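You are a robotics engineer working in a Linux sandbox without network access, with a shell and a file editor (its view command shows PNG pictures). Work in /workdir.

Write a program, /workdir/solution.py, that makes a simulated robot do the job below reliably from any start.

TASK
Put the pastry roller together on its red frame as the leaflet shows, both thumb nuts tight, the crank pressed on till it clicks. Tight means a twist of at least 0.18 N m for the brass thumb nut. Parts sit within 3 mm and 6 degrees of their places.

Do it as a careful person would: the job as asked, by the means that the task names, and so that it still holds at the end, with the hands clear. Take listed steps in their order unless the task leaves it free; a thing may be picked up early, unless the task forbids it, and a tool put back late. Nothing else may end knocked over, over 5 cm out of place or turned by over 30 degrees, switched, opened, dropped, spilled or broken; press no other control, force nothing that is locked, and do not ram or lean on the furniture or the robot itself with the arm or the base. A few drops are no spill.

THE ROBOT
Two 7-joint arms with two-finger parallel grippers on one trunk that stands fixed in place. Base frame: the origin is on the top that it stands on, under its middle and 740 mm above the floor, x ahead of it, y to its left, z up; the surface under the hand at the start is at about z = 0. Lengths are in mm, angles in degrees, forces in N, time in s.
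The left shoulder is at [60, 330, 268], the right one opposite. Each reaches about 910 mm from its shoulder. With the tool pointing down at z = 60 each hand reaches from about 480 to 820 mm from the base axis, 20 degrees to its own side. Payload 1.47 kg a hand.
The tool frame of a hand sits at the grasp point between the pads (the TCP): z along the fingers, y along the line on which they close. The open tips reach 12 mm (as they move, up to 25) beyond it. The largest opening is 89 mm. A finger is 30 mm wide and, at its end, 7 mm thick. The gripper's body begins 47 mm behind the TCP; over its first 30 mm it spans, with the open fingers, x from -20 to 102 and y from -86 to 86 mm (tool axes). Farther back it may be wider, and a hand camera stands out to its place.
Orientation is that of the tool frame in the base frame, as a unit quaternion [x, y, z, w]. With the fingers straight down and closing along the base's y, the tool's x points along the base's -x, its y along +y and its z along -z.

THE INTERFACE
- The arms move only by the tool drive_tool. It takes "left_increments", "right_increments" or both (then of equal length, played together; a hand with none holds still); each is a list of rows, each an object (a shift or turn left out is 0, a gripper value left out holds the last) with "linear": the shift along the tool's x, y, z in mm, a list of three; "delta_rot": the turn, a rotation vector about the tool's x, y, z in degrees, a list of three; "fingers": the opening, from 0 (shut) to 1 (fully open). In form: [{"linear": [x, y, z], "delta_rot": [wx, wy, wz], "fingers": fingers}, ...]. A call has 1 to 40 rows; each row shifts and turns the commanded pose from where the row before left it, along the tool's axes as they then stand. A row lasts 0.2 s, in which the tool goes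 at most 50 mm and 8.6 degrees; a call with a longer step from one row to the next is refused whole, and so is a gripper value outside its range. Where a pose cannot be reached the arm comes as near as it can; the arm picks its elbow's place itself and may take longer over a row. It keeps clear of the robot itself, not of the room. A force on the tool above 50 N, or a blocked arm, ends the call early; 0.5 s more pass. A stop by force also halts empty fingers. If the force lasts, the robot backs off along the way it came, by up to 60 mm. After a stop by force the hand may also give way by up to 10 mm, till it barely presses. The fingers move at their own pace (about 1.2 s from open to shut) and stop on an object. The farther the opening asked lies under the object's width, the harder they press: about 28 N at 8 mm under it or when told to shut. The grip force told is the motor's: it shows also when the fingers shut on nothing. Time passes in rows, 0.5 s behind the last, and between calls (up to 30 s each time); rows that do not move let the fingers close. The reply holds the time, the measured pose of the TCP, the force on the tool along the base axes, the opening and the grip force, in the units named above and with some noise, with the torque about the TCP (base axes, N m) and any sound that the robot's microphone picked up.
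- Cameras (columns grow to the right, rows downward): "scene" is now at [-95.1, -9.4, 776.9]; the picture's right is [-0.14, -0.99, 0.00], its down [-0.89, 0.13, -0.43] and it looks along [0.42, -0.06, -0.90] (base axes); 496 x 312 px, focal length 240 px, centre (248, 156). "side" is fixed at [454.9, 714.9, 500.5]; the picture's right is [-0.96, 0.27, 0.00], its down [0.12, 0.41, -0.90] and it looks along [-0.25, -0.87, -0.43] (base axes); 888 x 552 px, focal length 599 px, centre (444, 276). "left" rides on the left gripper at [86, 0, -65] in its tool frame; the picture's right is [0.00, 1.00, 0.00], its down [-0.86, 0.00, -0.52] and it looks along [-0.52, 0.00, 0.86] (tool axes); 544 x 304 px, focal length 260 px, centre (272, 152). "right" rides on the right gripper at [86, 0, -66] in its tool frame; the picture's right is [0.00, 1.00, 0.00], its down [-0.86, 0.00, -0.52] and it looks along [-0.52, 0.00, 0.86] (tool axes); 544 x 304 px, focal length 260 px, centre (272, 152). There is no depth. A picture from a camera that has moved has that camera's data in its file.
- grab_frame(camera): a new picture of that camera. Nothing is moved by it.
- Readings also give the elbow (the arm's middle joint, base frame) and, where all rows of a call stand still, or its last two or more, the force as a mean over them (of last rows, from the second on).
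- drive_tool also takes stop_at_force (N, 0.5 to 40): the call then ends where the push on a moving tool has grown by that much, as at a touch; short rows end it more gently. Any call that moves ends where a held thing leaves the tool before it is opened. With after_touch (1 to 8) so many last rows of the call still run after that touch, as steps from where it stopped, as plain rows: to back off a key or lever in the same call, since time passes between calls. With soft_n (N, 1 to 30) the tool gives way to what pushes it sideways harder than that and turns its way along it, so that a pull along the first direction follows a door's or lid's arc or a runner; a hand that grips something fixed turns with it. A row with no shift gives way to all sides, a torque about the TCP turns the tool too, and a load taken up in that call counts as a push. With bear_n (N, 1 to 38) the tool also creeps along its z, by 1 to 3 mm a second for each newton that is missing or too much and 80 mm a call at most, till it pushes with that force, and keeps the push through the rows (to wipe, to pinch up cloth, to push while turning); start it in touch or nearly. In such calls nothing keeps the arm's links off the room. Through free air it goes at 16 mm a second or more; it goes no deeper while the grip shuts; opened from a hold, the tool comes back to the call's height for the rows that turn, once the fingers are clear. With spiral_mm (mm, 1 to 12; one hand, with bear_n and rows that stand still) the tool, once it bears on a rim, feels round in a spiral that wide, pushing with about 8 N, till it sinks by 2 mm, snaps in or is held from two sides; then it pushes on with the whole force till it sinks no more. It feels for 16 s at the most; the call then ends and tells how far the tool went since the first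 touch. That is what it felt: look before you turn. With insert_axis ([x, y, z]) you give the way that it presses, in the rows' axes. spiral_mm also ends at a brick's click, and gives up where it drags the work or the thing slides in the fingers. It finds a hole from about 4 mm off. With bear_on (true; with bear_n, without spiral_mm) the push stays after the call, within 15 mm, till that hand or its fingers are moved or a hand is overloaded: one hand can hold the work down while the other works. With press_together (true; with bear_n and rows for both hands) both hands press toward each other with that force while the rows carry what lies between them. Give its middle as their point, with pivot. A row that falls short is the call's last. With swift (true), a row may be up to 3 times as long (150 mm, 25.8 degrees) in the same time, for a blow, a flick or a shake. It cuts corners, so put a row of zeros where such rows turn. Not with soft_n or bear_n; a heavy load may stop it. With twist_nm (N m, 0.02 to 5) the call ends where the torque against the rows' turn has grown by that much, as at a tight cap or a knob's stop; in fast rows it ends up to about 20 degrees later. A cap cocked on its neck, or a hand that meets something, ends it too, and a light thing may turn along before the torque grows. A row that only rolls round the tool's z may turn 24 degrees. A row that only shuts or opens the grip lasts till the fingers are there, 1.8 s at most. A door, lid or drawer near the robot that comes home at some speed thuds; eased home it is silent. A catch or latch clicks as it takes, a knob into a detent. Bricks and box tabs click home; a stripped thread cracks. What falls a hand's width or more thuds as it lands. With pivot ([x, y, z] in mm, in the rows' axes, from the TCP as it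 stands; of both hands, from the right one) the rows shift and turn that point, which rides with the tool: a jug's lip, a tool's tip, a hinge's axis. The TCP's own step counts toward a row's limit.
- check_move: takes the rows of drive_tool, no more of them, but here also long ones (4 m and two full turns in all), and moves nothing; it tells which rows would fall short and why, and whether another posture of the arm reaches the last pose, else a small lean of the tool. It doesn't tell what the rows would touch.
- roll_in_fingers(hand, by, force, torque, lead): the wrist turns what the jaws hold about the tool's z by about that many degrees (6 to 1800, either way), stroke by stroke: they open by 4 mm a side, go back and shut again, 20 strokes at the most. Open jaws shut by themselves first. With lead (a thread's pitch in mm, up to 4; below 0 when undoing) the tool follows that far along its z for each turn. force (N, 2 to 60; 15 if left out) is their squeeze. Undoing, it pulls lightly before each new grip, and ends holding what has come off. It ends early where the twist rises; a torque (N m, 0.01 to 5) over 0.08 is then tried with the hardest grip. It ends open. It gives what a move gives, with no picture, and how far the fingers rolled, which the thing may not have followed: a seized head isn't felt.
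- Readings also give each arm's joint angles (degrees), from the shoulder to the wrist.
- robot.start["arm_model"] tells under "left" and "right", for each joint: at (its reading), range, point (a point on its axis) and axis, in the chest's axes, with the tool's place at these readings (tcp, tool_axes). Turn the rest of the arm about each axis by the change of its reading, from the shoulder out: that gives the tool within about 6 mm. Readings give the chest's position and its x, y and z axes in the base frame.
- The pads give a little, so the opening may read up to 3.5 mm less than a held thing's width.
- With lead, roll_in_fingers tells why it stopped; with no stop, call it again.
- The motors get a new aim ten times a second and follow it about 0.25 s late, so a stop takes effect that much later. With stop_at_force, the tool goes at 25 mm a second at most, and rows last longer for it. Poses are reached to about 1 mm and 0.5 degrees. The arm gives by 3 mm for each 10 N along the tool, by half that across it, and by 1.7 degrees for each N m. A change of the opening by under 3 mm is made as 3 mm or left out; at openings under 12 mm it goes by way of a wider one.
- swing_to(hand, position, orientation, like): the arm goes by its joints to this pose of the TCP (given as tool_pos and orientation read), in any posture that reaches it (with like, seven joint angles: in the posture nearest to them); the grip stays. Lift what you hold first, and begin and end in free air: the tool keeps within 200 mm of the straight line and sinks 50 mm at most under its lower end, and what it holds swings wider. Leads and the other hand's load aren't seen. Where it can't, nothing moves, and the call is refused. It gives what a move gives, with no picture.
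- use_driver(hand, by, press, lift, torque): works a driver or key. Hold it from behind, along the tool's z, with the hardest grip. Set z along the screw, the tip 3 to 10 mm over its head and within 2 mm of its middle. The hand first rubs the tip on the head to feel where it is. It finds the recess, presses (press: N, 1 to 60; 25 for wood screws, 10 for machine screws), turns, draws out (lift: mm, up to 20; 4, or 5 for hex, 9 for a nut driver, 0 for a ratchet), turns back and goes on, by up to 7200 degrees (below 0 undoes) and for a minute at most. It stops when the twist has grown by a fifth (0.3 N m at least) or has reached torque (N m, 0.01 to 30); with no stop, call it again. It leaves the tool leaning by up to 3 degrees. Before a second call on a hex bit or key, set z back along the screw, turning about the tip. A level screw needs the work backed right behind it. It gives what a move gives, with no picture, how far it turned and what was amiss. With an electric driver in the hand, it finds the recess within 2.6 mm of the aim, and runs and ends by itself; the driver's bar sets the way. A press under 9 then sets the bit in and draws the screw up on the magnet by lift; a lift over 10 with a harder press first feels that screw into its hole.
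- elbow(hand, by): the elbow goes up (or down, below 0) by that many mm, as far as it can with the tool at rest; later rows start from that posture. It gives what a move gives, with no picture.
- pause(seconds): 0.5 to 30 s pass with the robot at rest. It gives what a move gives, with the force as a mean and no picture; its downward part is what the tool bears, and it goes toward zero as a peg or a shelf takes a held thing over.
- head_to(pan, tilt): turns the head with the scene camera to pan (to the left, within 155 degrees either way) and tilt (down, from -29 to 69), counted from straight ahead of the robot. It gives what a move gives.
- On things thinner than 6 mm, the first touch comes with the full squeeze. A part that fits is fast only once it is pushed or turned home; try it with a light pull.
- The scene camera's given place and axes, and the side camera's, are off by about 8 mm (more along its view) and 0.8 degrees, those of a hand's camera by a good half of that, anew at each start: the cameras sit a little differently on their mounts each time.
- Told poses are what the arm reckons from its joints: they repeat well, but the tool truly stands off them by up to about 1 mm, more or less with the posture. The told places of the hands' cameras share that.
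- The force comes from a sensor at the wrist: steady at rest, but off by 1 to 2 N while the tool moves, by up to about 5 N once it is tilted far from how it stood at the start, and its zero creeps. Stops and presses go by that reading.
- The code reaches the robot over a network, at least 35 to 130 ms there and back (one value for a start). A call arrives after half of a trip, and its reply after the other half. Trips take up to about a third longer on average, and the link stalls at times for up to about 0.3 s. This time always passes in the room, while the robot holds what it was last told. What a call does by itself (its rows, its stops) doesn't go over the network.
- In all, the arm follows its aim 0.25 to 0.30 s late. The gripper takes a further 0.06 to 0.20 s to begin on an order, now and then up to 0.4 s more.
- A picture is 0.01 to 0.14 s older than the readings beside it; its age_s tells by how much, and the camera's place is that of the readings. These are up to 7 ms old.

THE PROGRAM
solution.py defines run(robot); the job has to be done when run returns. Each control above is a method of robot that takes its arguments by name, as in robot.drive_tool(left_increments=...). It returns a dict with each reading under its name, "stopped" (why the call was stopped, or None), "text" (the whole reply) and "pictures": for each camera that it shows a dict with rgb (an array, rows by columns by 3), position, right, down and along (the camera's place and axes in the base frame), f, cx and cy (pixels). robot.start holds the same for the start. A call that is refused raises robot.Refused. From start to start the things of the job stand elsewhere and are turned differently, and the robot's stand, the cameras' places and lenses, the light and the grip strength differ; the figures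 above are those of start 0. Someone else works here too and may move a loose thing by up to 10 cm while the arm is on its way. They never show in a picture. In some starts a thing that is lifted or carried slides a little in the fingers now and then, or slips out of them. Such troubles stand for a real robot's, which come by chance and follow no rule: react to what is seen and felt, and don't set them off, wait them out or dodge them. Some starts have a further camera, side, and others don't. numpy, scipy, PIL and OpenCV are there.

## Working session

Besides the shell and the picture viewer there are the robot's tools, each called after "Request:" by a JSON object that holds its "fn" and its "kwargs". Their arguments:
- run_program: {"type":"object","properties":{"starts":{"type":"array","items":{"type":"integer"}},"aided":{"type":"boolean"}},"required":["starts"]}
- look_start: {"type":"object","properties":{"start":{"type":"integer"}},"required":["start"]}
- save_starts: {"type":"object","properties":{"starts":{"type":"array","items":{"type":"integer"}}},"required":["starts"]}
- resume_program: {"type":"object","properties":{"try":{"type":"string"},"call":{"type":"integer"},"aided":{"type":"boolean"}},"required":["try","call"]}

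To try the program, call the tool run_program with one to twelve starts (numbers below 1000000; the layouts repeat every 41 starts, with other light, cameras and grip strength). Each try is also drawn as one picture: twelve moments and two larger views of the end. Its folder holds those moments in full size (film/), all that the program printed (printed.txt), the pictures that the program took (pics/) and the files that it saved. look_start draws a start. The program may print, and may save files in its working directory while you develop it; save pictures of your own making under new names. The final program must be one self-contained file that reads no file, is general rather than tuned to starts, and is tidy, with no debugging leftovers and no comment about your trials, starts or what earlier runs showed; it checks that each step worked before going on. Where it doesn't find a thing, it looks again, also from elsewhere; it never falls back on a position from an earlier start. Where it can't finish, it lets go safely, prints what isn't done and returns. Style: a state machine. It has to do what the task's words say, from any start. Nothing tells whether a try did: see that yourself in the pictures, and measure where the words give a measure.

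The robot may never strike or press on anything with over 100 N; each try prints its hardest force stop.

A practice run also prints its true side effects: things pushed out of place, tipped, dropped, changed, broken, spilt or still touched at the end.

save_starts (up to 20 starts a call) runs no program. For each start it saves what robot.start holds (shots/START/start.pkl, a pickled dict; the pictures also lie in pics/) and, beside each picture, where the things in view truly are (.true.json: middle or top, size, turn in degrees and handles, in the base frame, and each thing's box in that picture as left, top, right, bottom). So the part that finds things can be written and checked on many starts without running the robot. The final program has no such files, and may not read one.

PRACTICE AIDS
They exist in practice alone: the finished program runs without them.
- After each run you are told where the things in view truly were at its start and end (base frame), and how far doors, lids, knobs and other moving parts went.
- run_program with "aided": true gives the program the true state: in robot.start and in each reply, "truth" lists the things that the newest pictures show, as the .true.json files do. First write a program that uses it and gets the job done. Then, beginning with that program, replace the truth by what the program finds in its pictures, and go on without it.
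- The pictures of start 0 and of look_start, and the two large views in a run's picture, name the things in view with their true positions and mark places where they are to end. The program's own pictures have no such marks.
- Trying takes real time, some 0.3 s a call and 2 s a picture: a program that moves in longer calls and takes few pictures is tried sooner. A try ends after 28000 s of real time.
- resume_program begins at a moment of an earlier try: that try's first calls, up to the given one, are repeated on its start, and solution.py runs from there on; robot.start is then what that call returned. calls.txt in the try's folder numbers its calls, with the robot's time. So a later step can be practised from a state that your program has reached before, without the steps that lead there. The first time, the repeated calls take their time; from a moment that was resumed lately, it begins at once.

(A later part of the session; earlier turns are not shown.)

```bash
cd /workdir && cat src/50_arm.py src/60_room.py
```

```text
# ---------------------------------------------------------------- the arms

FINGERS_DOWN = spin(Y * 180)
FULL_OPENING = 88.8
UPPER_ARM, FOREARM, WRIST = np.array([[52.5, 0, 293], [-77.5, 0, 342.5], [-76, 0, 246.8]])


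def turns(axis, angles):
    """Rotation matrices about one axis, for one angle or many."""
    angles = np.radians(angles)[..., None, None]
    cross = np.cross(np.eye(3), axis)
    return np.eye(3) + np.sin(angles) * cross + (1 - np.cos(angles)) * (cross @ cross)


class Kinematics:
    """The postures of one arm, with its elbow up."""

    def __init__(self, model, chest):
        self.shoulder = np.array(model["point"][0]) + chest
        self.signs = np.where(np.arange(7) % 2, 1.0, np.sign(model["axis"][0][2]))
        self.limits = np.array(model["range"])

    def links(self, joints):
        """Where the elbow and the wrist are, and the tool's pose."""
        matrices = [turns(axis, angle) for axis, angle in zip((Z, Y, Z, Y, Z, Y, Z), joints * self.signs)]
        upper = matrices[0] @ matrices[1] @ matrices[2]
        lower = upper @ matrices[3]
        hand = lower @ matrices[4] @ matrices[5]
        elbow = self.shoulder + upper @ UPPER_ARM
        wrist = elbow + lower @ FOREARM
        return elbow, wrist, pose(wrist + hand @ WRIST, hand @ matrices[6] @ turns(Z, 180.0))

    def tool(self, joints):
        return self.links(joints)[2]

    def postures(self, tool):
        """Joint angles that reach a pose, for a fan of angles of the last joint."""
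        last = np.arange(-172.0, 173.0, 2.0)
        wrist = tool[:3, :3] @ turns(Z, -last - 180)
        reach = tool[:3, 3] - wrist @ WRIST - self.shoulder
        cosine = (norm(reach) ** 2 - UPPER_ARM @ UPPER_ARM - FOREARM @ FOREARM) / (2 * norm(UPPER_ARM) * norm(FOREARM))
        bend = np.degrees(np.arccos(np.clip(cosine, -1, 1)) + math.atan2(UPPER_ARM[0], UPPER_ARM[2])
                          - math.atan2(FOREARM[0], FOREARM[2]))
        local, reach, hinge = unit(UPPER_ARM @ turns(Y, bend) + FOREARM), unit(reach), wrist[:, :, 1]
        first = unit(reach - hinge * np.sum(reach * hinge, 1)[:, None])
        share = local[:, 2:] / np.sum(reach * first, 1)[:, None]
        valid = (np.abs(cosine) < 1) & (np.abs(share[:, 0]) < 1)
        found = []
        for side in (-1, 1):
            forward = first * share + side * np.cross(hinge, first) * np.sqrt(np.maximum(1 - share ** 2, 0))
            across = unit(reach - forward * local[:, 2:]) * np.sign(local[:, :1])
            lower = np.stack([across, np.cross(forward, across), forward], 2)
            upper, rest = lower @ turns(Y, -bend), lower.transpose(0, 2, 1) @ wrist
            lean = np.where(upper[:, 2, 0] > 0, -1.0, 1.0)
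            angles = np.degrees([np.arctan2(lean * upper[:, 1, 2], lean * upper[:, 0, 2]),
                                 lean * np.arccos(np.clip(upper[:, 2, 2], -1, 1)),
                                 np.arctan2(lean * upper[:, 2, 1], -lean * upper[:, 2, 0]), np.radians(bend),
                                 np.arctan2(-rest[:, 0, 1], rest[:, 1, 1]),
                                 np.arctan2(-rest[:, 2, 0], rest[:, 2, 2]), np.radians(last)])
            found.append((angles.T * self.signs)[valid])
        return np.concatenate(found)

    def best(self, tool):
        """The most natural posture for a pose and its strain; (None, inf) where there is none."""
        joints = self.postures(tool)
        room = np.minimum(joints - self.limits[:, 0], self.limits[:, 1] - joints)
        swivel = np.abs(joints[:, 2] * np.sin(np.radians(joints[:, 1])))
        fit = (room.min(1) > 3) & (swivel < 20) & (np.abs(joints[:, 4]) < 110) & (joints[:, 5] > 8)
        fit &= (joints[:, 3] > 36) & (np.abs(joints[:, 0]) < 160)
        if not fit.any():
            return None, math.inf
        strain = np.sum(np.maximum(1 - room / (30, 30, 30, 25, 30, 30, 50), 0) ** 2, 1) * 4
        strain += (swivel / 12) ** 2 + (joints[:, 2] / 120) ** 2 + (joints[:, 4] / 90) ** 2
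        strain += np.maximum(1 - (joints[:, 3] - 23) / 40, 0) ** 2 * 6 + np.maximum(1 - joints[:, 5] / 30, 0) ** 2 * 3
        pick = np.argmin(np.where(fit, strain, math.inf))
        return joints[pick], strain[pick]


class Trouble(Exception):
    """A step did not go as planned."""


class Arm:
    """One arm with its gripper and camera."""

    def __init__(self, robot, hand):
        self.robot, self.hand = robot, hand
        self.kinematics = Kinematics(robot.start["arm_model"][hand], np.array(robot.start["chest position"]))
        self.camera = Camera()
        self.take(robot.start)
        self.aim = self.tool

    def take(self, reply):
        """Notes the readings of a reply."""
        def reading(name):
            return np.array(reply[f"{self.hand}_{name}"], float)

        self.tool = pose(reading("tool_pos"), Rotation.from_quat(reading("orientation")).as_matrix())
        self.force, self.torque, self.joints = reading("contact_force"), reading("ft_torque"), reading("joint angles")
        self.opening, self.squeeze = float(reading("grip_width")), float(reading("grip_force"))
        self.stopped, self.text = reply["stopped"], reply["text"]
        self.short = f"{self.hand} hand out of reach" in self.text
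        self.heard_click = any("snap" in line or "click" in line for line in self.text.splitlines() if "heard" in line)

    def holds(self, width):
        return self.opening > width - min(4, width / 2)

    def call(self, control, **arguments):
        """Runs a control that decides by itself where the tool ends."""
        self.take(getattr(self.robot, control)(hand=self.hand, **arguments))
        self.aim = self.tool

    def rows(self, way, stride, swing=8.4):
        """The rows that lead from the commanded pose through the poses of a way."""
        rows, at = [], self.aim
        for goal in way:
            step, turn = goal[:3, 3] - at[:3, 3], turn_of(inverse(at) @ goal)
            count = max(1, math.ceil(norm(step) / stride), math.ceil(norm(turn) / swing))
            for k in range(count):
                axes = (at @ spin(turn * k / count))[:3, :3]
                rows.append({"linear": (step @ axes / count).tolist(), "delta_rot": (turn / count).tolist()})
            at = goal
        return rows

    def drive(self, *way, stride=45.0, opening=None, rest=0, **options):
        """Moves through the poses of a way; True if it got to the end."""
        rows = self.rows(way, stride) + [{} for _ in range(rest)]
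        if opening is not None:
            rows[0]["fingers"] = min(opening / FULL_OPENING, 1.0)
        for first in range(0, len(rows), 40):
            self.take(self.robot.drive_tool(**{f"{self.hand}_increments": rows[first:first + 40]}, **options))
            if self.stopped or self.short:
                self.aim = self.tool
                return False
        self.aim = way[-1] if way else self.aim
        return True

    def go(self, *way, **options):
        """Moves through free air."""
        if not self.drive(*way, **options):
            raise Trouble(f"the {self.hand} arm: {self.stopped or 'a pose is out of reach'}")
        if norm(self.tool[:3, 3] - self.aim[:3, 3]) > 2.5:
            self.aim = self.tool

    def reaches(self, *way):
        """Asks the robot whether it can follow a way."""
        rows = self.rows(way if len(way) < 30 else [way[0], *way[1:-4:2], *way[-4:]], 400.0, 90.0)
        return "fall short" not in self.robot.check_move(**{f"{self.hand}_increments": rows[:40]})["text"]

    def grip(self, opening):
        self.drive(opening=opening, rest=1)

    def step_to(self, goal, **options):
        """Moves to a pose nearby, allowing for a part of what the tool stands off its aim."""
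        return self.drive(shift(*0.3 * (self.aim - self.tool)[:3, 3]) @ goal, rest=2, **options)

    def arc(self, start, goal):
        """A way between two poses that turns the joints evenly; the start lies near the tool."""
        joints, _ = self.kinematics.best(goal)
        if joints is None:
            raise Trouble(f"the {self.hand} arm has no posture for a pose")
        first, last = self.kinematics.tool(self.joints), self.kinematics.tool(joints)
        count = 1 + int(max(norm(goal[:3, 3] - start[:3, 3]) / 42, norm(turn_of(inverse(first) @ goal)) / 8,
                            abs(joints[6] - self.joints[6]) / 8))
        way = []
        for share in np.arange(1, count) / count:
            between = self.kinematics.tool(self.joints + share * (joints - self.joints))
            between[:3, 3] += (1 - share) * (start - first)[:3, 3] + share * (goal - last)[:3, 3]
            between[0, 3] = min(between[0, 3], max(start[0, 3], goal[0, 3], 380))
            between[2, 3] = (1 - share) * start[2, 3] + share * goal[2, 3]
            way.append(between)
        return way + [goal]

    def swing(self, goal):
        """Goes by the joints to a pose high over the table and into its most natural posture; True if it did."""
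        joints, _ = self.kinematics.best(goal)
        try:
            self.call("swing_to", position=goal[:3, 3].tolist(), like=joints.tolist(),
                      orientation=Rotation.from_matrix(goal[:3, :3]).as_quat().tolist())
        except self.robot.Refused:
            return False
        return not self.stopped

    def raise_elbow(self):
        if abs(self.joints[2] * math.sin(math.radians(self.joints[1]))) > 14:
            self.call("elbow", by=200)

    def look(self):
        return View(self.robot.grab_frame(camera=self.hand)["pictures"][self.hand], self.camera, self.tool, self.opening)



# ---------------------------------------------------------------- the room

CELL = 5.0
CELLS = np.stack(np.meshgrid(np.arange(-100, 760, CELL), np.arange(-950, 600, CELL), 0.0, indexing="ij"), -1)[:, :, 0]
STANDS = Shape([upright(60, y, zs, radius) for y in (-330, 330) for zs, radius in (((0, 12), 64), ((0, 330), 50))]
               + [upright(0, 0, (0, 110), 50), Rod((0, 0, 100), (-50, 0, 450), 30)])
STANDS_CLOUD = STANDS.cloud(10.0)
OVERHANGS = Shape([Box((-40, 160), (y - 100, y + 100), (30, 400)) for y in (-330, 330)])


def distances_to(mask):
    return CELL * cv2.distanceTransform((~mask).view(np.uint8), cv2.DIST_L2, 5)


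def cell_of(points):
    indices = np.round((np.asarray(points)[..., :2] - CELLS[0, 0, :2]) / CELL).astype(int)
    return tuple(np.clip(indices, 0, np.array(CELLS.shape[:2]) - 1).T)


def footprint(points):
    mask = np.zeros(CELLS.shape[:2], bool)
    mask[cell_of(points)] = True
    return mask


class Room:
    """What is known of the place: the bare wood, the leaflets behind it, the frame and the parts."""

    def __init__(self):
        self.bare = np.zeros(CELLS.shape[:2], bool)
        self.frame, self.built, self.loose = None, [], []
        self.backdrop = self.strange = np.zeros((0, 3))

    def note_wood(self, view):
        """Marks the wood that a view shows; brown drawings on a leaflet don't join the top's front."""
        _, labels = cv2.connectedComponents(grown(view.colours["wood"] & ~view.fingers(4), -1).view(np.uint8))
        pixels = view.project(CELLS)
        inside = view.within(pixels) & (carry(inverse(view.eye), CELLS)[..., 2] > 30)
        pieces = np.zeros(self.bare.shape, int)
        pieces[inside] = labels[tuple(np.round(pixels[inside]).astype(int).T[::-1])]
        self.bare |= np.isin(pieces, pieces[CELLS[..., 0] < 400]) & (pieces > 0)

    def kit_test(self):
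        """A test of whether a spot is on or at the wood round the frame."""
        near = distances_to(self.bare) < 45
        return lambda spots: (spots[:, 0] > -30) & (np.abs(spots[:, 1] - self.frame[1, 3]) < 520) & near[cell_of(spots)]

    def outline(self):
        """Takes all that rises behind the wood for leaflets, and all else that is unknown for low things."""
        self.bare |= grown(footprint(self.cloud()), 2)
        xs, ys, (frame_x, frame_y) = CELLS[:, 0, 0], CELLS[0, :, 1], self.frame[:2, 3]
        hidden = ~grown(grown(self.bare, -1), 1) | (CELLS[..., 0] > xs[-24])
        deep = cv2.morphologyEx(hidden.view(np.uint8), cv2.MORPH_OPEN, np.ones((21, 1), np.uint8)) > 0
        fronts = xs[np.argmax(deep & (CELLS[..., 0] > frame_x + 125), 0)] - CELL
        wall = np.median(fronts[np.abs(ys - frame_y) < 150]) + 185
        self.backdrop = np.array([(min(front + 0.72 * z, wall), y, z)
                                  for front, y in zip(fronts[::2], ys[::2]) for z in range(0, 480, 12)])
        edges = CELLS[~grown(self.bare, 1) & grown(self.bare, 5) & (CELLS[..., 0] < fronts)]
        self.strange = np.vstack([edges + 15 * Z, edges + 35 * Z])

    def standing(self):
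        """The frame and what is on it, as kinds and places."""
        return [(FRAME, self.frame)] + self.built

    def shapes(self):
        return [(kind.shape, place) for kind, place in self.standing()]

    def cloud(self, without=None):
        things = self.standing() + [(thing.kind, thing.place) for thing in self.loose if thing is not without]
        return np.vstack([carry(place, kind.cloud) for kind, place in things])

    def obstacles(self, without=None):
        return Obstacles(self.cloud(without), self.backdrop, self.strange)

    def free_spots(self, radius):
        """Spots on the wood that have so much room round them, with the room that each has."""
        room = distances_to(~self.bare | footprint(self.cloud()))[::4, ::4]
        spots = CELLS[::4, ::4]
        offset = spots - self.frame[:3, 3]
        good = (room > radius) & (spots[..., 0] > 130) & (offset[..., 0] < 130) & (np.abs(offset[..., 1]) < 360)
        return spots[good], room[good]


class Obstacles:
    """Points on all that a hand must keep clear of."""

    def __init__(self, things, backdrop, strange):
        self.points = np.vstack([things, backdrop, STANDS_CLOUD])
        self.margins = np.repeat([0.0, 7.0, 7.0], [len(things), len(backdrop), len(STANDS_CLOUD)])
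        self.tall, self.strange = np.vstack([things[things[:, 2] > 90], backdrop[::3]]), strange

    @staticmethod
    def gap(shape, place, points, margins=0.0):
        """The least distance from a shape to points, as far as 30 mm."""
        local = carry(inverse(place), points)
        near = largest(np.maximum(shape.corners[0] - local, local - shape.corners[-1])) < 37
        return np.min(shape.distance(local[near]) - np.broadcast_to(margins, len(points))[near], initial=30.0)

    def clearance(self, shape, place):
        return self.gap(shape, place, self.points, self.margins)

    def load_clearance(self, kind, place):
        """A carried part also has to stay out of the room round the arms' stands."""
        return min(self.clearance(kind.shape, place), OVERHANGS.distance(carry(place, kind.shape.hull)).min() + 10)

    def cost(self, arm, tool, opening):
        """How awkward it is for an arm to be at a pose; infinite where it can't be."""
        joints, strain = arm.kinematics.best(tool)
        if joints is None:
            return math.inf
        hand = hand_shape(round(opening))
        elbow, wrist, _ = arm.kinematics.links(joints)
        gap = min(self.clearance(hand, tool), Rod(wrist, elbow, 70).distance(self.tall).min())
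        if gap < 1.5 or carry(tool, hand.hull)[:, 2].min() < 0.5:
            return math.inf
        spots = np.array([tool[:2, 3], wrist[:2]])
        crowding = max(230 - norm(spots - arm.kinematics.shoulder[:2] * (1, -1)).min(), 0) / 6
        crowding += max(140 - norm(spots).min(), 0) / 12
        return (strain + crowding + 6 * max(1 - gap / 12, 0) ** 2
                + 3 * np.clip(1 - self.gap(hand, tool, self.strange) / 8, 0, 2))
```

```bash
cd /workdir && cat src/70_plan.py
```

```text
# ---------------------------------------------------------------- grips and steps

DETOUR, FUTILE = 11.0, 20.0
LEANS = (0, 15, -15, 30, -30, 38, -38, 45, -45, 50, -50, 55, -55, 60, -60)


class Grip:
    """How a hand holds a thing: the tool's pose in the thing's axes, and the thing's width there.

    The crank goes on at any angle; the roll tells at which one with this grip.
    """

    def __init__(self, tips, width, flaw=0.0, roll=0.0):
        self.tool, self.width, self.flaw, self.roll = tips @ shift(z=-tip_reach(width)), width, flaw, roll


def from_above(spot, yaw, width, flaw=0.0, roll=0.0):
    return Grip(flat(*spot, yaw) @ FINGERS_DOWN, width, flaw, roll)


def turns_left(kind, place):
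    """How many quarter turns a thing is from lying so that it can be put on."""
    quarters = round(math.acos(np.clip(place[2, 2], -1, 1)) / (math.pi / 2))
    return quarters % 2 if kind in (SPACER, CRANK) else quarters


def pinch(kind, tips):
    """The grip that comes of shutting the fingers at a pose, or None; its flaw tells how easily the thing swings."""
    points = carry(inverse(tips), kind.skin)
    between = points[np.all(np.abs(points + 15 * Z) < (16.5, 36, 15), 1)]
    if len(between) < 20 or abs(between[:, 1].max() + between[:, 1].min()) > 1:
        return None
    width = np.ptp(between[:, 1])
    patch = between[between[:, 1] > width / 2 - 0.5, ::2]
    lever, size = norm(points[:, ::2].mean(0) - patch.mean(0)), norm(patch - patch.mean(0)).mean() + 0.1
    grip = Grip(tips, width, ((lever + 3) / size) ** 2 / 2)
    clear = hand_shape(round(width + 8)).distance(carry(inverse(grip.tool), kind.cloud)).min() > 1
    return grip if clear and grip.flaw < 14 else None


def landings(kind, tool, width):
    """The ways to set down a thing that is held with the tool at a pose in its axes, the best first.

    Each is the quarter turns that are left then, how far it has to drop and its place when it is let go.
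    """
    found, hand = [], hand_shape(round(width + 8))
    for rest, twin in itertools.product(kind.rests, kind.twins):
        drop = max(1.5 - carry(rest @ twin @ tool, hand.hull)[:, 2].min(), 0)
        if (rest @ twin @ tool)[2, 2] < -0.45 and drop < 10:
            found.append((turns_left(kind, rest), drop, shift(z=drop) @ rest @ twin))
    return sorted(found, key=lambda landing: landing[:2])


@functools.cache
def slanting_grips(kind, up):
    """Grips, straight or aslant, for a thing that lies with a direction of its own upward.

    A grip that can't set a toppled thing down nearer to the right way up has a grave flaw.
    """
    grips, place = [], kind.grounded(pose(turn=Rotation.align_vectors([Z], [up])[0].as_matrix()))
    lines = {(*np.round(carry(place @ twin, centre), 1), *np.round(side * (place @ twin)[:3, :3] @ axis, 3))
             for (centre, axis), twin, side in itertools.product(kind.pinches, kind.twins, (-1, 1))}
    flattest = min(abs(line[5]) for line in lines)
    for line, lean in itertools.product(sorted(lines), LEANS):
        middle, closing = np.array(line[:3]), unit(np.array(line[3:]))
        if abs(closing[2]) > (flattest + 0.1 if kind is NUT else 0.6 if flattest > 0.01 else 0.1):
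            continue
        across = unit(np.cross(Z, closing))
        turn, options = pose(turn=np.column_stack([across, closing, np.cross(across, closing)])) @ spin(Y * lean), []
        for aside, depth in itertools.product((0, -6, 6, -12, 12), (9, 4, -1)):
            tips = shift(*middle) @ turn @ shift(aside, 0, depth)
            sunk = 1.5 - carry(tips, [(-15, 0, 0), (15, 0, 0)])[:, 2].min()
            grip = pinch(kind, inverse(place) @ shift(z=max(sunk, 0)) @ tips)
            for left, drop, _ in landings(kind, grip.tool, grip.width)[:1] if grip else ():
                grip.flaw += (lean / 35) ** 2 + drop / 2 + FUTILE * (left >= max(turns_left(kind, place), 1))
                options.append(grip)
        for grip in sorted(options, key=lambda option: option.flaw)[:1]:
            grips += [grip] * all(np.abs(grip.tool - other.tool).max() > 0.1 for other in grips)
    return grips


class Step:
    """One part to put on.

    Its place is in the frame's axes, and it comes there against the direction `back`.  It first
    meets the work `entry` mm short of its place and is let go `release` mm short of it.
    """

    def __init__(self, label, kind, place, grips, entry, release=0.0, back=Z):
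        self.label, self.kind, self.place, self.grips = label, kind, place, grips
        self.entry, self.release, self.back = entry, release, back

    def short_by(self, distance, grip):
        return shift(*self.back * distance) @ self.place @ spin(Y * grip.roll)


def leaflet_steps():
    block = [from_above((0, 0, 18), yaw, 14) for yaw in (0, 180)]
    spacer = [from_above((0, 0, 1.8), yaw, 14) for yaw in (0, 180)]
    roller = [from_above((0, -off * side, -9), 90 * side, 36, off / 6 - 2) for side in (-1, 1) for off in (12, 24, 36)]
    bridge = [from_above((0, 0, 12), yaw, 21.2) for yaw in (90, -90)]
    nut = [from_above((0, 0, 7), yaw, 25.6) for yaw in range(0, 360, 90)]
    chute = [from_above((0, y, 5.5), yaw, 3.5) for y in (-54.25, 54.25) for yaw in (0, 180)]
    crank = [from_above((26, -15, -8), yaw, 6, roll=-40) for yaw in (0, 180)]
    crank += [Grip(flat(26, -15, 8, yaw), 6, flaw, roll) for yaw in (0, 180) for flaw, roll in ((0, 40), (1, 150))]
    first, spacers, second, top = DECK_Z + np.cumsum([0, BLOCK_HEIGHT, SPACER_HEIGHT, BLOCK_HEIGHT])
    axle, sides = NOTCH_Z + SHAFT_RADIUS, (("left", SIDE_Y), ("right", -SIDE_Y))
    nuts = top + BRIDGE_HEIGHT
    return [
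        *(Step(f"lower {side} block", BLOCK, shift(0, y, first), block, STUD_Z - first, 22) for side, y in sides),
        Step("wooden roller", DRIVE_ROLLER, shift(z=first + axle), roller, 26),
        *(Step(f"{side} spacer", SPACER, shift(0, y, spacers), spacer, STUD_Z - spacers, 13) for side, y in sides),
        *(Step(f"upper {side} block", BLOCK, shift(0, y, second), block, STUD_Z - second) for side, y in sides),
        Step("white roller", TOP_ROLLER, shift(z=second + axle), roller, 26),
        Step("bridge", BRIDGE, shift(z=top), bridge, STUD_Z - top),
        *(Step(f"{side} thumb nut", NUT, shift(-POST_X * np.sign(y), y, nuts), nut, STUD_Z - nuts) for side, y in sides),
        Step("chute", CHUTE, shift(PEG_X, 0, PEG_SHOULDER_Z), chute, PEG_Z - PEG_SHOULDER_Z),
        Step("crank", CRANK, shift(0, STUB_ROOT_Y, first + axle) @ spin(Y * 90), crank, STUB_ROOT_Y - STUB_END_Y,
             back=-Y)]


class Pick:
    """A way to take a thing: the arm, the grip and the opening with which the fingers come.

    The twin tells how the thing's axes lie in those of its sighting.  After a direct pick the
    thing can go straight to its place.
    """

    def __init__(self, arm, thing, twin, grip, opening, cost, direct=True):
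        self.arm, self.thing, self.twin, self.grip, self.opening = arm, thing, twin, grip, opening
        self.direct = direct
        self.cost = cost + max(-np.sign(arm.kinematics.shoulder[1]) * thing.spot[1] - 80, 0) / 60

    @property
    def tool(self):
        return self.thing.place @ self.twin @ self.grip.tool

    def is_like(self, other):
        apart = self.tool - other.tool
        return self.arm is other.arm and norm(apart[:3, 3]) < 30 and np.abs(apart[:3, :3]).max() < 0.2


def cheapest_opening(obstacles, arm, tool, width):
    wide = obstacles.cost(arm, tool, width + 18), width + 18
    return wide if wide[0] < 1.5 else min(wide, (obstacles.cost(arm, tool, width + 9) + 1.5, width + 9))


def direct_picks(room, arms, step, thing):
    """The picks after which a thing can go straight to its place."""
    obstacles = room.obstacles(thing)
    for arm, grip in itertools.product(arms, step.grips):
        twins = [twin for twin in step.kind.twins if (thing.place @ twin @ grip.tool)[2, 2] < -0.95]
        tools = [room.frame @ step.short_by(distance, grip) @ grip.tool for distance in (step.release, step.entry + 50)]
        placing = max(arm.kinematics.best(tool)[1] for tool in tools) if twins else math.inf
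        placing += 8 * (1 - Obstacles.gap(hand_shape(round(grip.width)), tools[0], STANDS_CLOUD) / 30)
        for twin in twins if placing < math.inf else ():
            cost, opening = cheapest_opening(obstacles, arm, thing.place @ twin @ grip.tool, grip.width)
            if cost < math.inf:
                yield Pick(arm, thing, twin, grip, opening, cost + 2 * placing + grip.flaw)


def slanting_picks(room, arms, thing):
    """The picks that get a thing off the top, to set it down where it is handier."""
    obstacles = room.obstacles(thing)
    for arm, grip in itertools.product(arms, slanting_grips(thing.kind, tuple(np.round(thing.place[2, :3], 2)))):
        cost, opening = cheapest_opening(obstacles, arm, thing.place @ grip.tool, grip.width)
        if cost < math.inf:
            yield Pick(arm, thing, np.eye(4), grip, opening, cost + grip.flaw + DETOUR, direct=False)


def ranked_picks(room, arms, step, things):
    """All picks, the best first."""
    picks = [pick for thing in things for pick in direct_picks(room, arms, step, thing)]
    easy = [pick for pick in picks if pick.cost < DETOUR]
    yield from sorted(easy, key=lambda pick: pick.cost + (pick.arm is not arms[0]))
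    picks += [pick for thing in things for pick in slanting_picks(room, arms, thing)]
    yield from sorted((pick for pick in picks if pick not in easy), key=lambda pick: pick.cost)


class Thing:
    """A loose part, where it lies and how sure that is."""

    def __init__(self, kind, place, merit=0.0):
        self.kind, self.merit = kind, merit
        self.lies_at(place)

    @property
    def spot(self):
        return carry(self.place, self.kind.shape.middle)

    def lies_at(self, place):
        self.place = self.kind.grounded(place) if self.kind.lowest(place) < 2.5 else place


def way_out(obstacles, kind, place, tool, width):
    """The level shift that takes a part on the top clear of the arms' stands, so that it can be lifted."""
    shifts = [length * spin(Z * yaw)[:3, 0] for length in range(0, 130, 10) for yaw in range(0, 360, 20)]
    hand, hull = hand_shape(round(width)), carry(shift(z=50) @ place, kind.shape.hull)
    shifts = [step for step in shifts if OVERHANGS.distance(hull + step).min() > 0 and (step @ tool[:3, 2] <= 0.3 * norm(step))]

    def badness(step):
        moves = [shift(*step * share + 7 * Z) for share in (0.5, 1)]
        gap = min(min(obstacles.clearance(kind.shape, move @ place), obstacles.clearance(hand, move @ tool)) for move in moves)
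        return norm(step) - 8 * min(gap, 8)

    return min(shifts[:40], key=badness) if shifts and norm(shifts[0]) else np.zeros(3)


def stopovers(room, arms, step, hold, width):
    """Places where the first arm can set down what it holds; first those from which the step can go on."""
    kind, obstacles, arm = step.kind, room.obstacles(), arms[0]
    spots, free = room.free_spots(norm(kind.shape.corners[0] - kind.shape.middle) * 0.7 + 15)
    reach = norm(spots[:, None, :2] - [one.kinematics.shoulder[:2] for one in arms])
    merit = np.minimum(free, 90) - 0.5 * np.maximum(260 - reach.min(1), 0) - 0.08 * norm(spots - arm.tool[:3, 3])
    chosen = []
    for spot in spots[np.argsort(-merit)]:
        chosen += [spot] * (len(chosen) < 14 and all(norm(spot - other) > 50 for other in chosen))
    hanging = FINGERS_DOWN @ hold
    hanging = shift(z=-min(kind.lowest(hanging), -tip_reach(width) - 1.5)) @ hanging
    for landing in [landing[2] for landing in landings(kind, inverse(hold), width)[:2]] + [hanging]:
        centred, unhandy = shift(*-carry(landing, kind.shape.middle)[:2]) @ landing, []
        easy = DETOUR + 0.7 * FUTILE if turns_left(kind, landing) else DETOUR - 2
        for spot in chosen:
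            places = [flat(*spot, yaw) @ centred for yaw in range(0, 360, 30)]
            costs = [(obstacles.cost(arm, place @ inverse(hold), width + 8), place) for place in places]
            for cost, place in sorted(costs, key=first_of)[:6:2]:
                if cost > 10 or min(obstacles.load_clearance(kind, shift(z=40) @ place),
                                    obstacles.clearance(kind.shape, place)) < 15:
                    continue
                later = ranked_picks(room, arms, step, [Thing(kind, kind.grounded(place))])
                prospect = 0 if landing is hanging else next((pick.cost for pick in later), math.inf)
                if prospect < easy:
                    yield place
                else:
                    unhandy.append((prospect, place))
        yield from (place for _, place in sorted(unhandy, key=first_of)[:4])
```

```bash
cd /workdir && cat src/80_job.py
```

```text
# ---------------------------------------------------------------- the job

SURVEY = (("left", 260), ("right", -240), ("right", -420), ("right", -600), ("left", 90), ("left", -80))
FLOORS = (130, 180, 225, 280, 340)
NEAR_BY = np.array([1.5, 1.5, 0.2, 0.0, 0.0, 0.4])
IN_NOTCHES = np.array([1.0, 2.0, 0.5, 0.0, 0.0, 0.0])
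IN_PLACE = np.array([0.6, 0.6, 3.0, 1.0, 1.0, 1.0])
IN_HAND = np.array([1.5, 0.0, 1.5, 0.0, 2.0, 0.0])
GOOD_ENOUGH = 0.33
PATIENCE = 10
THREAD, LEAD, TIGHT = 7.3, 1.25, 0.26


def viewpoint(target, yaw, lean, distance):
    """The pose from which a hand camera looks at a spot; the lean is a rotation vector."""
    back = distance * np.array([0.34, 0, -0.94]) - CAMERA_IN_TOOL[:3, 3]
    return shift(*target) @ spin(lean) @ spin(Z * yaw) @ FINGERS_DOWN @ shift(*back)


def viewpoints(obstacles, arm, target, distance):
    """The easiest viewpoint on each side of a spot with its cost, the easiest first."""
    hinge = unit(np.cross(Z, target - arm.kinematics.shoulder))
    found = []
    for yaw in (90, 180, -90, 0):
        tools = [(abs(lean) / 12, viewpoint(target, yaw, lean * hinge, distance + abs(lean)))
                 for lean in (0, -15, 15, -30, 30, -42)]
        found.append(min(((obstacles.cost(arm, tool, 0) + extra, tool) for extra, tool in tools), key=first_of))
    return sorted((option for option in found if option[0] < 12), key=first_of)


class Job:
    """The state machine.  Each state is a method that does its part and returns the next state."""

    def __init__(self, robot):
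        self.arms = {hand: Arm(robot, hand) for hand in ("left", "right")}
        self.room, self.steps, self.views = Room(), leaflet_steps(), []
        self.arm = self.arms["left"]
        self.pick = self.hold = self.target = None
        self.parked, self.mistaken, self.last_seen = set(), [], None
        self.barred, self.setbacks = [], 0

    def run(self, state):
        while state is not None:
            checkpoint(self, state)  #dev
            try:
                state = state()
            except Trouble as trouble:
                print(f"{self.step.label}: {trouble}")
                self.setbacks += 1
                state = self.recover if self.setbacks < PATIENCE else self.give_up if state != self.give_up else None
        for step in self.steps[len(self.room.built):]:
            print(f"Not done: {step.label}")

    @property
    def step(self):
        return self.steps[min(len(self.room.built), len(self.steps) - 1)]

    @property
    def both(self):
        """The arms, the working one first."""
        return sorted(self.arms.values(), key=lambda arm: arm is not self.arm)

    # ------------------------------------------------------------ moving and looking

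    def way_to(self, arm, goal, *onward):
        """A way that rises as far as it must to keep clear of everything, or None."""
        obstacles, ways = self.room.obstacles(), []
        hand = hand_shape(round(max(arm.opening, 45)))

        def gap(tools):
            loads = [obstacles.load_clearance(self.step.kind, tool @ self.hold) for tool in tools if self.hold is not None]
            return min(loads + [obstacles.clearance(hand, tool) for tool in tools])

        def above(tool):
            tools = [raised(tool, height) for height in sorted({max(floor, tool[2, 3]) for floor in FLOORS})]
            return [tool for tool in tools if arm.kinematics.best(tool)[1] < math.inf]

        starts, ends = above(arm.aim) or [arm.aim], above(goal)
        for start, end in sorted(itertools.product(starts, ends), key=lambda pair: pair[0][2, 3] + pair[1][2, 3]):
            arc = arm.arc(start, end)
            ways.append((-min(gap([start] + arc), 22), [start] + arc + [goal]))
            if sum(option[0] <= -22 for option in ways) == 3:
                break
        ways = [way for narrowness, way in sorted(ways, key=first_of) if narrowness < -4]
        return next((way for way in ways[:3:2] if arm.reaches(*way, *onward)), None)

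    def travel(self, goal, *onward, opening=None):
        """Takes the working arm to a pose; False if there is no way there and onward."""
        way = self.way_to(self.arm, goal, *onward)
        log("travel", self.arm.hand, goal[:3, 3], way and round(way[0][2, 3]))  #dev
        if way is not None:
            self.parked.discard(self.arm)
            for leg in np.array_split(way, math.ceil(len(way) / 12)):
                self.arm.go(*leg, opening=opening, rest=2 * np.array_equal(leg[-1], goal))
                self.arm.raise_elbow()
        return way is not None

    def work_with(self, arm):
        """Parks the other arm at its side of the table."""
        for other in set(self.arms.values()) - self.parked - {arm}:
            self.arm = other
            left = flat(310, np.clip(self.room.frame[1, 3] + 660, 330, 600), 330, 180 + 30)
            if self.travel((left if other.hand == "left" else flat(300, -700, 330, 122)) @ FINGERS_DOWN):
                self.parked.add(other)
        self.arm = arm

    def look(self):
        view = self.arm.look()
        if view.camera.calibrated:
            self.room.note_wood(view)
        return view

    def look_at(self, target, distance, count):
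        """Views of a spot from so many sides, by the arm that has it easiest."""
        obstacles, views = self.room.obstacles(), []
        options = [(cost + 3 * (arm is not self.arm) + 9 * (not arm.camera.calibrated), arm, tool)
                   for arm in self.both for cost, tool in viewpoints(obstacles, arm, target, distance)]
        for _, arm, tool in sorted(options, key=first_of)[:count + 2]:
            if len(views) < count:
                self.work_with(arm)
                views += [self.look()] if self.travel(tool, opening=0) else []
        return views

    def add_things(self, kind, views, rests):
        """Notes things of a kind that show in the views, as far as they are still missing."""
        room = self.room
        missing = sum(step.kind is kind for step in self.steps[len(room.built):])
        missing -= sum(thing.kind is kind for thing in room.loose)
        for sighting in search(kind, views, rests, wanted=room.kit_test(), others=room.shapes()) if missing else ():
            taken = [thing.spot for thing in room.loose] + self.mistaken
            log("sighting", kind.name, sighting.spot, yaw_of(sighting.place), sighting.merit)  #dev
            if missing and sighting.merit > GOOD_ENOUGH and all(norm(sighting.spot - spot) > 22 for spot in taken):
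                room.loose.append(Thing(kind, sighting.place))
                missing -= 1

    def confirm(self, thing, views):
        """Fits a loose thing to new views; False if it isn't there."""
        sighting = Sighting(thing.kind, thing.place, views, others=self.room.shapes(), reaches=(6, 4, 2.5, 1.5))
        fit = sighting.fit  #dev
        log("confirm", thing.kind.name, sighting.spot, fit.moved, np.array([sighting.merit, fit.support, fit.detail, fit.seen, sighting.filled, sighting.apart]))  #dev
        if sighting.merit > GOOD_ENOUGH:
            thing.lies_at(sighting.place)
        return sighting.merit > GOOD_ENOUGH

    def lose(self, spot):
        """Notes that the part is no longer where it was, but somewhere near a spot."""
        self.last_seen, self.hold = spot * (1, 1, 0), None
        self.setbacks += 1

    def check_load(self):
        """Looks whether the part is still in the fingers and how it lies there; gives the view."""
        arm, kind, width, view = self.arm, self.step.kind, self.pick.grip.width, self.look()
        pads, expected = arm.tool @ shift(z=tip_reach(width) - 6), arm.tool @ self.hold

        def tried(x, z, turn):
            guess = pads @ nudge((x, 0, z, 0, turn, 0)) @ inverse(pads) @ expected
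            sighting = Sighting(kind, guess, [view], IN_HAND, pivot=pads, reaches=(6, 4, 2.5, 1.5, 1.5))
            return sighting.likeness - 0.1 * bool(x or z or turn), sighting

        likeness, sighting = tried(0, 0, 0)
        log("load", arm.opening, sighting.fit.moved, np.array([likeness, sighting.fit.support, sighting.fit.detail, sighting.filled]))  #dev
        if likeness < 0.62 and arm.holds(width):
            likeness, sighting = max([tried(0, 0, turn) for turn in (0, 10, -10, 22, -22, 36, -36, 52, -52, 70, -70, 88, -88)]
                                     + [tried(x, z, 0) for x in (-6, 0, 6) for z in (-6, 0, 6)], key=first_of)
            log("  slid", likeness, (inverse(pads) @ sighting.place @ inverse(expected) @ pads)[:3, 3], turn_of(inverse(expected) @ sighting.place))  #dev
        if not arm.holds(width):
            self.lose(carry(expected, kind.shape.middle))
            self.mistaken = []
            raise Trouble("it slipped out of the fingers")
        if norm(carry(sighting.place, kind.shape.corners) - carry(expected, kind.shape.corners)).max() > 2.2:
            self.hold = inverse(arm.tool) @ sighting.place
        view.load = [(kind.shape, arm.tool @ self.hold)]
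        return view

    def is_askew(self):
        """Whether the part lies so far off its planned grip that it can't be put on."""
        off = self.hold @ self.pick.grip.tool
        return norm(turn_of(off)) > 12 or norm(off[:3, 3]) > 9

    def goal(self, distance):
        """The tool's pose when the part is so far short of its place."""
        return self.target @ self.step.short_by(distance) @ inverse(self.hold)

    def shortfall(self):
        """How far the part in the fingers is short of its place."""
        return (inverse(self.target) @ (self.arm.tool @ self.hold - self.target @ self.step.place))[:3, 3] @ self.step.back

    def let_go(self):
        self.arm.grip(self.pick.grip.width + 7)
        self.arm.drive(rest=1)
        self.hold = self.target = None

    # ------------------------------------------------------------ states: getting to know the place

    def survey(self):
        """Looks over the table with both hand cameras and finds the frame."""
        for hand, y in SURVEY:
            arm = self.arms[hand]
            arm.go(*arm.arc(arm.aim, viewpoint((320, y, 0), 90, -20 * X, 370)), opening=0, rest=1)
            self.views.append(arm.look())
            self.room.note_wood(self.views[-1])
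        frames = search(FRAME, self.views, FRAME.rests)
        if not frames:
            raise Trouble("the red frame is not to be seen")
        self.room.frame = frames[0].place
        self.room.outline()
        return self.calibrate

    def calibrate(self):
        """Looks at the frame from three sides with each hand, which tells how the cameras truly sit."""
        room = self.room
        for arm in self.arms.values():
            self.work_with(arm)
            options = viewpoints(room.obstacles(), arm, carry(room.frame, (-15, 0, 40)), 285)[:3]
            for _, tool in sorted(options, key=lambda option: arm.kinematics.best(option[1])[0][6]):
                if self.travel(tool):
                    self.views.append(arm.look())
        sighting = calibrate(room.frame, showing(self.views, FRAME.shape, room.frame))
        log("frame", sighting.place[:3, 3], yaw_of(sighting.place), sighting.fit.support, *[arm.camera.error for arm in self.arms.values()])  #dev
        if sighting.fit.support < 0.45:
            raise Trouble("the red frame can't be measured")
        room.frame = sighting.place
        room.bare[:] = False
        for view in self.views:
            room.note_wood(view)
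        for kind in dict.fromkeys(step.kind for step in self.steps):
            self.add_things(kind, self.views, kind.rests[:1])
        room.outline()
        self.views = []
        return self.choose

    def find(self):
        """Looks for a missing part where it was last seen, then all round the frame."""
        kind, room, known = self.step.kind, self.room, len(self.room.loose)
        near = [self.last_seen] * (self.last_seen is not None)
        for target in near + [carry(room.frame, (x, y, 0)) for y in (0, -240, 240, -380, 380) for x in (-170, 90)]:
            self.add_things(kind, self.look_at(target, 300, 2), kind.rests)
            if len(room.loose) > known:
                self.last_seen = None
                return self.choose
        self.last_seen, self.mistaken = None, []
        self.setbacks += 3
        raise Trouble("it is not to be found")

    # ------------------------------------------------------------ states: fetching a part

    def choose(self):
        """Chooses the part, the arm and the grip, and brings the hand over the part."""
        step, refused = self.step, []
        things = [thing for thing in self.room.loose if thing.kind is step.kind]
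        if self.setbacks >= PATIENCE:
            raise Trouble("it has been tried too often")
        if self.last_seen is not None or not things:
            return self.find
        for pick in ranked_picks(self.room, self.both, step, things):
            if (pick.arm, pick.grip) not in self.barred and not any(pick.is_like(other) for other in refused):
                log("try", step.label, pick.direct, pick.arm.hand, pick.cost, pick.thing.spot, pick.tool[:3, 2], pick.opening)  #dev
                self.work_with(pick.arm)
                if self.travel(pick.tool @ shift(z=-105), pick.tool, opening=pick.opening):
                    self.pick = pick
                    return self.approach
                refused.append(pick)
        self.room.loose.remove(things[0])
        self.lose(things[0].spot)
        raise Trouble("no hand can get at it")

    def approach(self):
        """Makes sure that the part still lies there, and comes down round it."""
        arm, pick, thing = self.arm, self.pick, self.pick.thing
        planned, views = pick.tool, []
        for distance in (None, 40):
            if distance:
                arm.go(pick.tool @ shift(z=-distance), rest=2)
            views.append(self.look())
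            if not self.confirm(thing, views):
                self.room.loose.remove(thing)
                self.lose(thing.spot)
                arm.go(planned @ shift(z=-105))
                return self.choose
        if not (arm.step_to(pick.tool @ shift(z=-8), stride=5, stop_at_force=8)
                and arm.step_to(pick.tool, stride=3, stop_at_force=8)):
            raise Trouble("the fingers met something on the way down")
        log("at grasp", (inverse(pick.tool) @ arm.tool)[:3, 3], arm.force)  #dev
        return self.grasp

    def grasp(self):
        """Shuts the fingers, measures how the part lies in them and lifts it."""
        arm, pick, kind = self.arm, self.pick, self.step.kind
        arm.grip(0)
        arm.drive(rest=2)
        if not arm.holds(pick.grip.width) or arm.opening > pick.grip.width + 3:
            raise Trouble("the fingers did not close on it")
        lay, pinched = pick.thing.place @ pick.twin, arm.tool @ inverse(pick.grip.tool)
        expected = flat(*pinched[:2, 3], lay[2, 3], turn_of(pinched @ inverse(lay))[2]) @ pose(turn=lay[:3, :3])
        fit = Fit(kind.shape, expected, [self.look()], (1.5, 1.5, 0.1, 0, 0, 0.7), reaches=(5, 3, 1.5, 1.5))
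        log("gripped", arm.opening, arm.force, fit.moved, np.array([fit.support, fit.detail, fit.seen]))  #dev
        self.hold = inverse(arm.tool) @ fit.place
        self.room.loose.remove(pick.thing)
        aside = way_out(self.room.obstacles(), kind, fit.place, arm.tool, pick.grip.width)
        log("aside", aside)  #dev
        arm.go(shift(z=7) @ arm.aim, shift(*aside + 7 * Z) @ arm.aim, stride=7)
        arm.go(shift(z=45) @ arm.aim, stride=20, rest=1)
        self.check_load()
        return self.offer if pick.direct and not self.is_askew() else self.set_down

    def set_down(self):
        """Puts the part on a free spot of the table."""
        arm, step, planned = self.arm, self.step, self.hold
        self.setbacks += 1
        for place in itertools.islice(stopovers(self.room, self.both, step, planned, self.pick.grip.width), 12):
            tool = place @ inverse(planned)
            if self.travel(shift(z=65) @ tool, tool):
                self.check_load()
                swung = norm(turn_of(inverse(planned) @ self.hold)) > 12
                if swung and self.setbacks < PATIENCE - 3:
                    return self.set_down
                if arm.drive(shift(z=12) @ tool, stride=5, stop_at_force=5):
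                    arm.step_to(shift(z=-2) @ tool, stride=2, stop_at_force=5)
                log("set down", (arm.tool - tool)[:3, 3], arm.force)  #dev
                self.let_go()
                if swung or step.kind.rest_of(self.pick.thing.place)[0] or step.kind.rest_of(place)[0]:
                    self.last_seen = place[:3, 3] * (1, 1, 0)
                else:
                    self.room.loose.append(Thing(step.kind, place))
                arm.go(arm.aim @ shift(z=-50), stride=20)
                return self.choose
        raise Trouble("there is no free spot for it")

    # ------------------------------------------------------------ states: putting a part on

    def offer(self):
        """Brings the part in front of its place and measures the frame from there."""
        arm, step, frame = self.arm, self.step, self.room.frame
        if not self.travel(*(frame @ step.short_by(distance) @ inverse(self.hold) for distance in (step.entry + 45, step.release))):
            self.barred.append((arm, self.pick.grip))
            raise Trouble("the arm can't reach its place")
        views = [self.check_load()]
        if self.is_askew():
            return self.set_down
        self.target = frame
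        arm.step_to(self.goal(step.entry + 14), stride=15)
        views.append(self.check_load())
        others = self.room.shapes()[1:]
        guide, place, slack = (FRAME_PINS, frame, NEAR_BY) if step.kind is not CRANK else (*others.pop(2), IN_NOTCHES)
        fit = Fit(guide, place, views, slack, frame @ shift(*step.place[:3, 3]), others + [(FRAME_BODY, frame)], (6, 4, 2.5, 1.5))
        log("target", fit.moved, np.array([fit.support, fit.seen]))  #dev
        if fit.support > 0.3:
            self.target = fit.place @ inverse(place) @ frame
        for distance in (8, 3):
            arm.step_to(self.goal(step.entry + distance), stride=3)
            log("aim", (arm.tool - self.goal(step.entry + distance))[:3, 3], turn_of(arm.tool @ inverse(self.goal(0))))  #dev
        return {NUT: self.screw, CRANK: self.press}.get(step.kind, self.lower)

    def sink(self, end):
        """Moves the part on till it is so far short of its place; False if it meets something."""
        mouth = self.step.entry - 22
        for distance, stride in ((max(mouth, end), 2), (min(end + 6, mouth), 5), (end, 2)):
            if end <= distance < self.shortfall() - 1:
                free = self.arm.step_to(self.goal(distance), stride=stride, stop_at_force=6)
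                log("sink", self.shortfall(), (self.arm.tool - self.goal(self.shortfall()))[:2, 3], self.arm.force, self.arm.torque, free)  #dev
                if not free:
                    return False
        return True

    def push(self, force, **options):
        """Presses the part toward its place."""
        arm = self.arm
        axis = -self.step.back @ (inverse(self.target) @ arm.aim)[:3, :3]
        arm.drive(rest=8, bear_n=force, insert_axis=axis.tolist(), **options)
        arm.aim = pose(arm.tool[:3, 3], arm.aim[:3, :3])

    def feel(self, force=5):
        """Feels round for the holes; True if the part went on."""
        arm, before = self.arm, self.shortfall()
        jam = arm.tool[:3, 3]  #dev
        self.push(force, spiral_mm=3)
        self.target = shift(*(arm.tool - self.goal(self.shortfall()))[:3, 3]) @ self.target
        log("feel", self.shortfall(), arm.tool[:3, 3] - jam, arm.stopped)  #dev
        return self.shortfall() < before - 1.5

    def lower(self):
        """Lowers the part over its posts or into its notches."""
        step = self.step
        while not self.sink(step.release or -1.5) and self.shortfall() > step.release + 2:
            if not self.feel():
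                raise Trouble("it does not go on")
        self.let_go()
        return self.inspect

    def screw(self):
        """Sets the nut on its stud and turns it till it is tight."""
        arm, step = self.arm, self.step
        while not self.sink(-1.5) and self.shortfall() > THREAD + 2:
            if not self.feel():
                raise Trouble("it does not go on")
        centred = self.target @ step.short_by(self.shortfall()) @ self.pick.grip.tool
        self.let_go()
        arm.step_to(centred, stride=2)
        return self.tighten

    def tighten(self):
        """Turns the nut down till it takes the torque."""
        arm = self.arm
        for _ in range(5):
            arm.raise_elbow()
            arm.call("roll_in_fingers", by=750, lead=LEAD, torque=TIGHT)
            log("rolled", arm.tool[:3, 3], arm.force, arm.torque, arm.joints)  #dev
            if "torque asked for" in (arm.stopped or ""):
                return self.inspect
        raise Trouble("it does not get tight")

    def press(self):
        """Slides the crank onto its stub and presses till it clicks."""
        arm = self.arm
        self.sink(2)
        self.push(10)
        log("pushed", self.shortfall(), arm.force)  #dev
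        if self.shortfall() > 5 and not self.feel(10):
            raise Trouble("it does not go on")
        for force in (17, 23, 28, 33):
            if not arm.heard_click:
                self.push(force)
                log("pushed", self.shortfall(), arm.force, arm.opening)  #dev
        if not arm.heard_click:
            raise Trouble("it does not click")
        self.let_go()
        return self.inspect

    def inspect(self):
        """Backs off and looks whether the part sits in its place."""
        arm, step, room = self.arm, self.step, self.room
        arm.go(arm.aim @ shift(z=-50), stride=12)
        arm.go(raised(arm.aim, STUD_Z + 45), opening=self.pick.grip.width + 30, rest=1)
        place, views = room.frame @ step.seat, [self.look()]
        for more in (0, 2):
            views = self.look_at(place[:3, 3], 230, more) if more else views
            fit = Fit(step.kind.shape, place, views, IN_PLACE, others=room.shapes())
            log("inspect", fit.moved, np.array([fit.support, fit.detail, fit.seen]))  #dev
            if fit.support > 0.6 and norm(fit.moved[:3]) < 3.5:
                room.built.append((step.kind, place))
                self.barred, self.mistaken, self.setbacks = [], [], 0
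                return self.choose if len(room.built) < len(self.steps) else self.withdraw
        self.lose(place[:3, 3])
        raise Trouble("it is not in its place")

    # ------------------------------------------------------------ states: troubles and the end

    def back_off(self):
        """Draws the hand out of where it is, the way it came."""
        arm = self.arm
        if self.hold is None:
            if arm.squeeze > 5 and arm.opening > 1 and self.pick:
                arm.grip(max(self.pick.opening, arm.opening + 7))
            away = arm.aim @ shift(z=-60)
        elif self.target is not None:
            away = self.goal(self.step.entry + 30)
        else:
            away = shift(z=40) @ arm.aim
        self.target = None
        if arm.aim[2, 3] < 260:
            arm.drive(away, stride=5, stop_at_force=25)
        arm.raise_elbow()

    def recover(self):
        """Frees the hand and takes up the step anew."""
        self.back_off()
        if self.room.frame is None or self.views:
            self.views = []
            return self.survey
        if self.hold is not None:
            self.check_load()
        return self.choose if self.hold is None else self.set_down

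    def give_up(self):
        """Lets go safely."""
        self.back_off()
        if self.hold is not None:
            self.set_down()
        return self.withdraw if self.room.frame is not None else None

    def withdraw(self):
        """Takes the hands clear of the work."""
        self.work_with(None)
        return None


def run(robot):
    job = Job(robot)
    job.run(job.survey)
```

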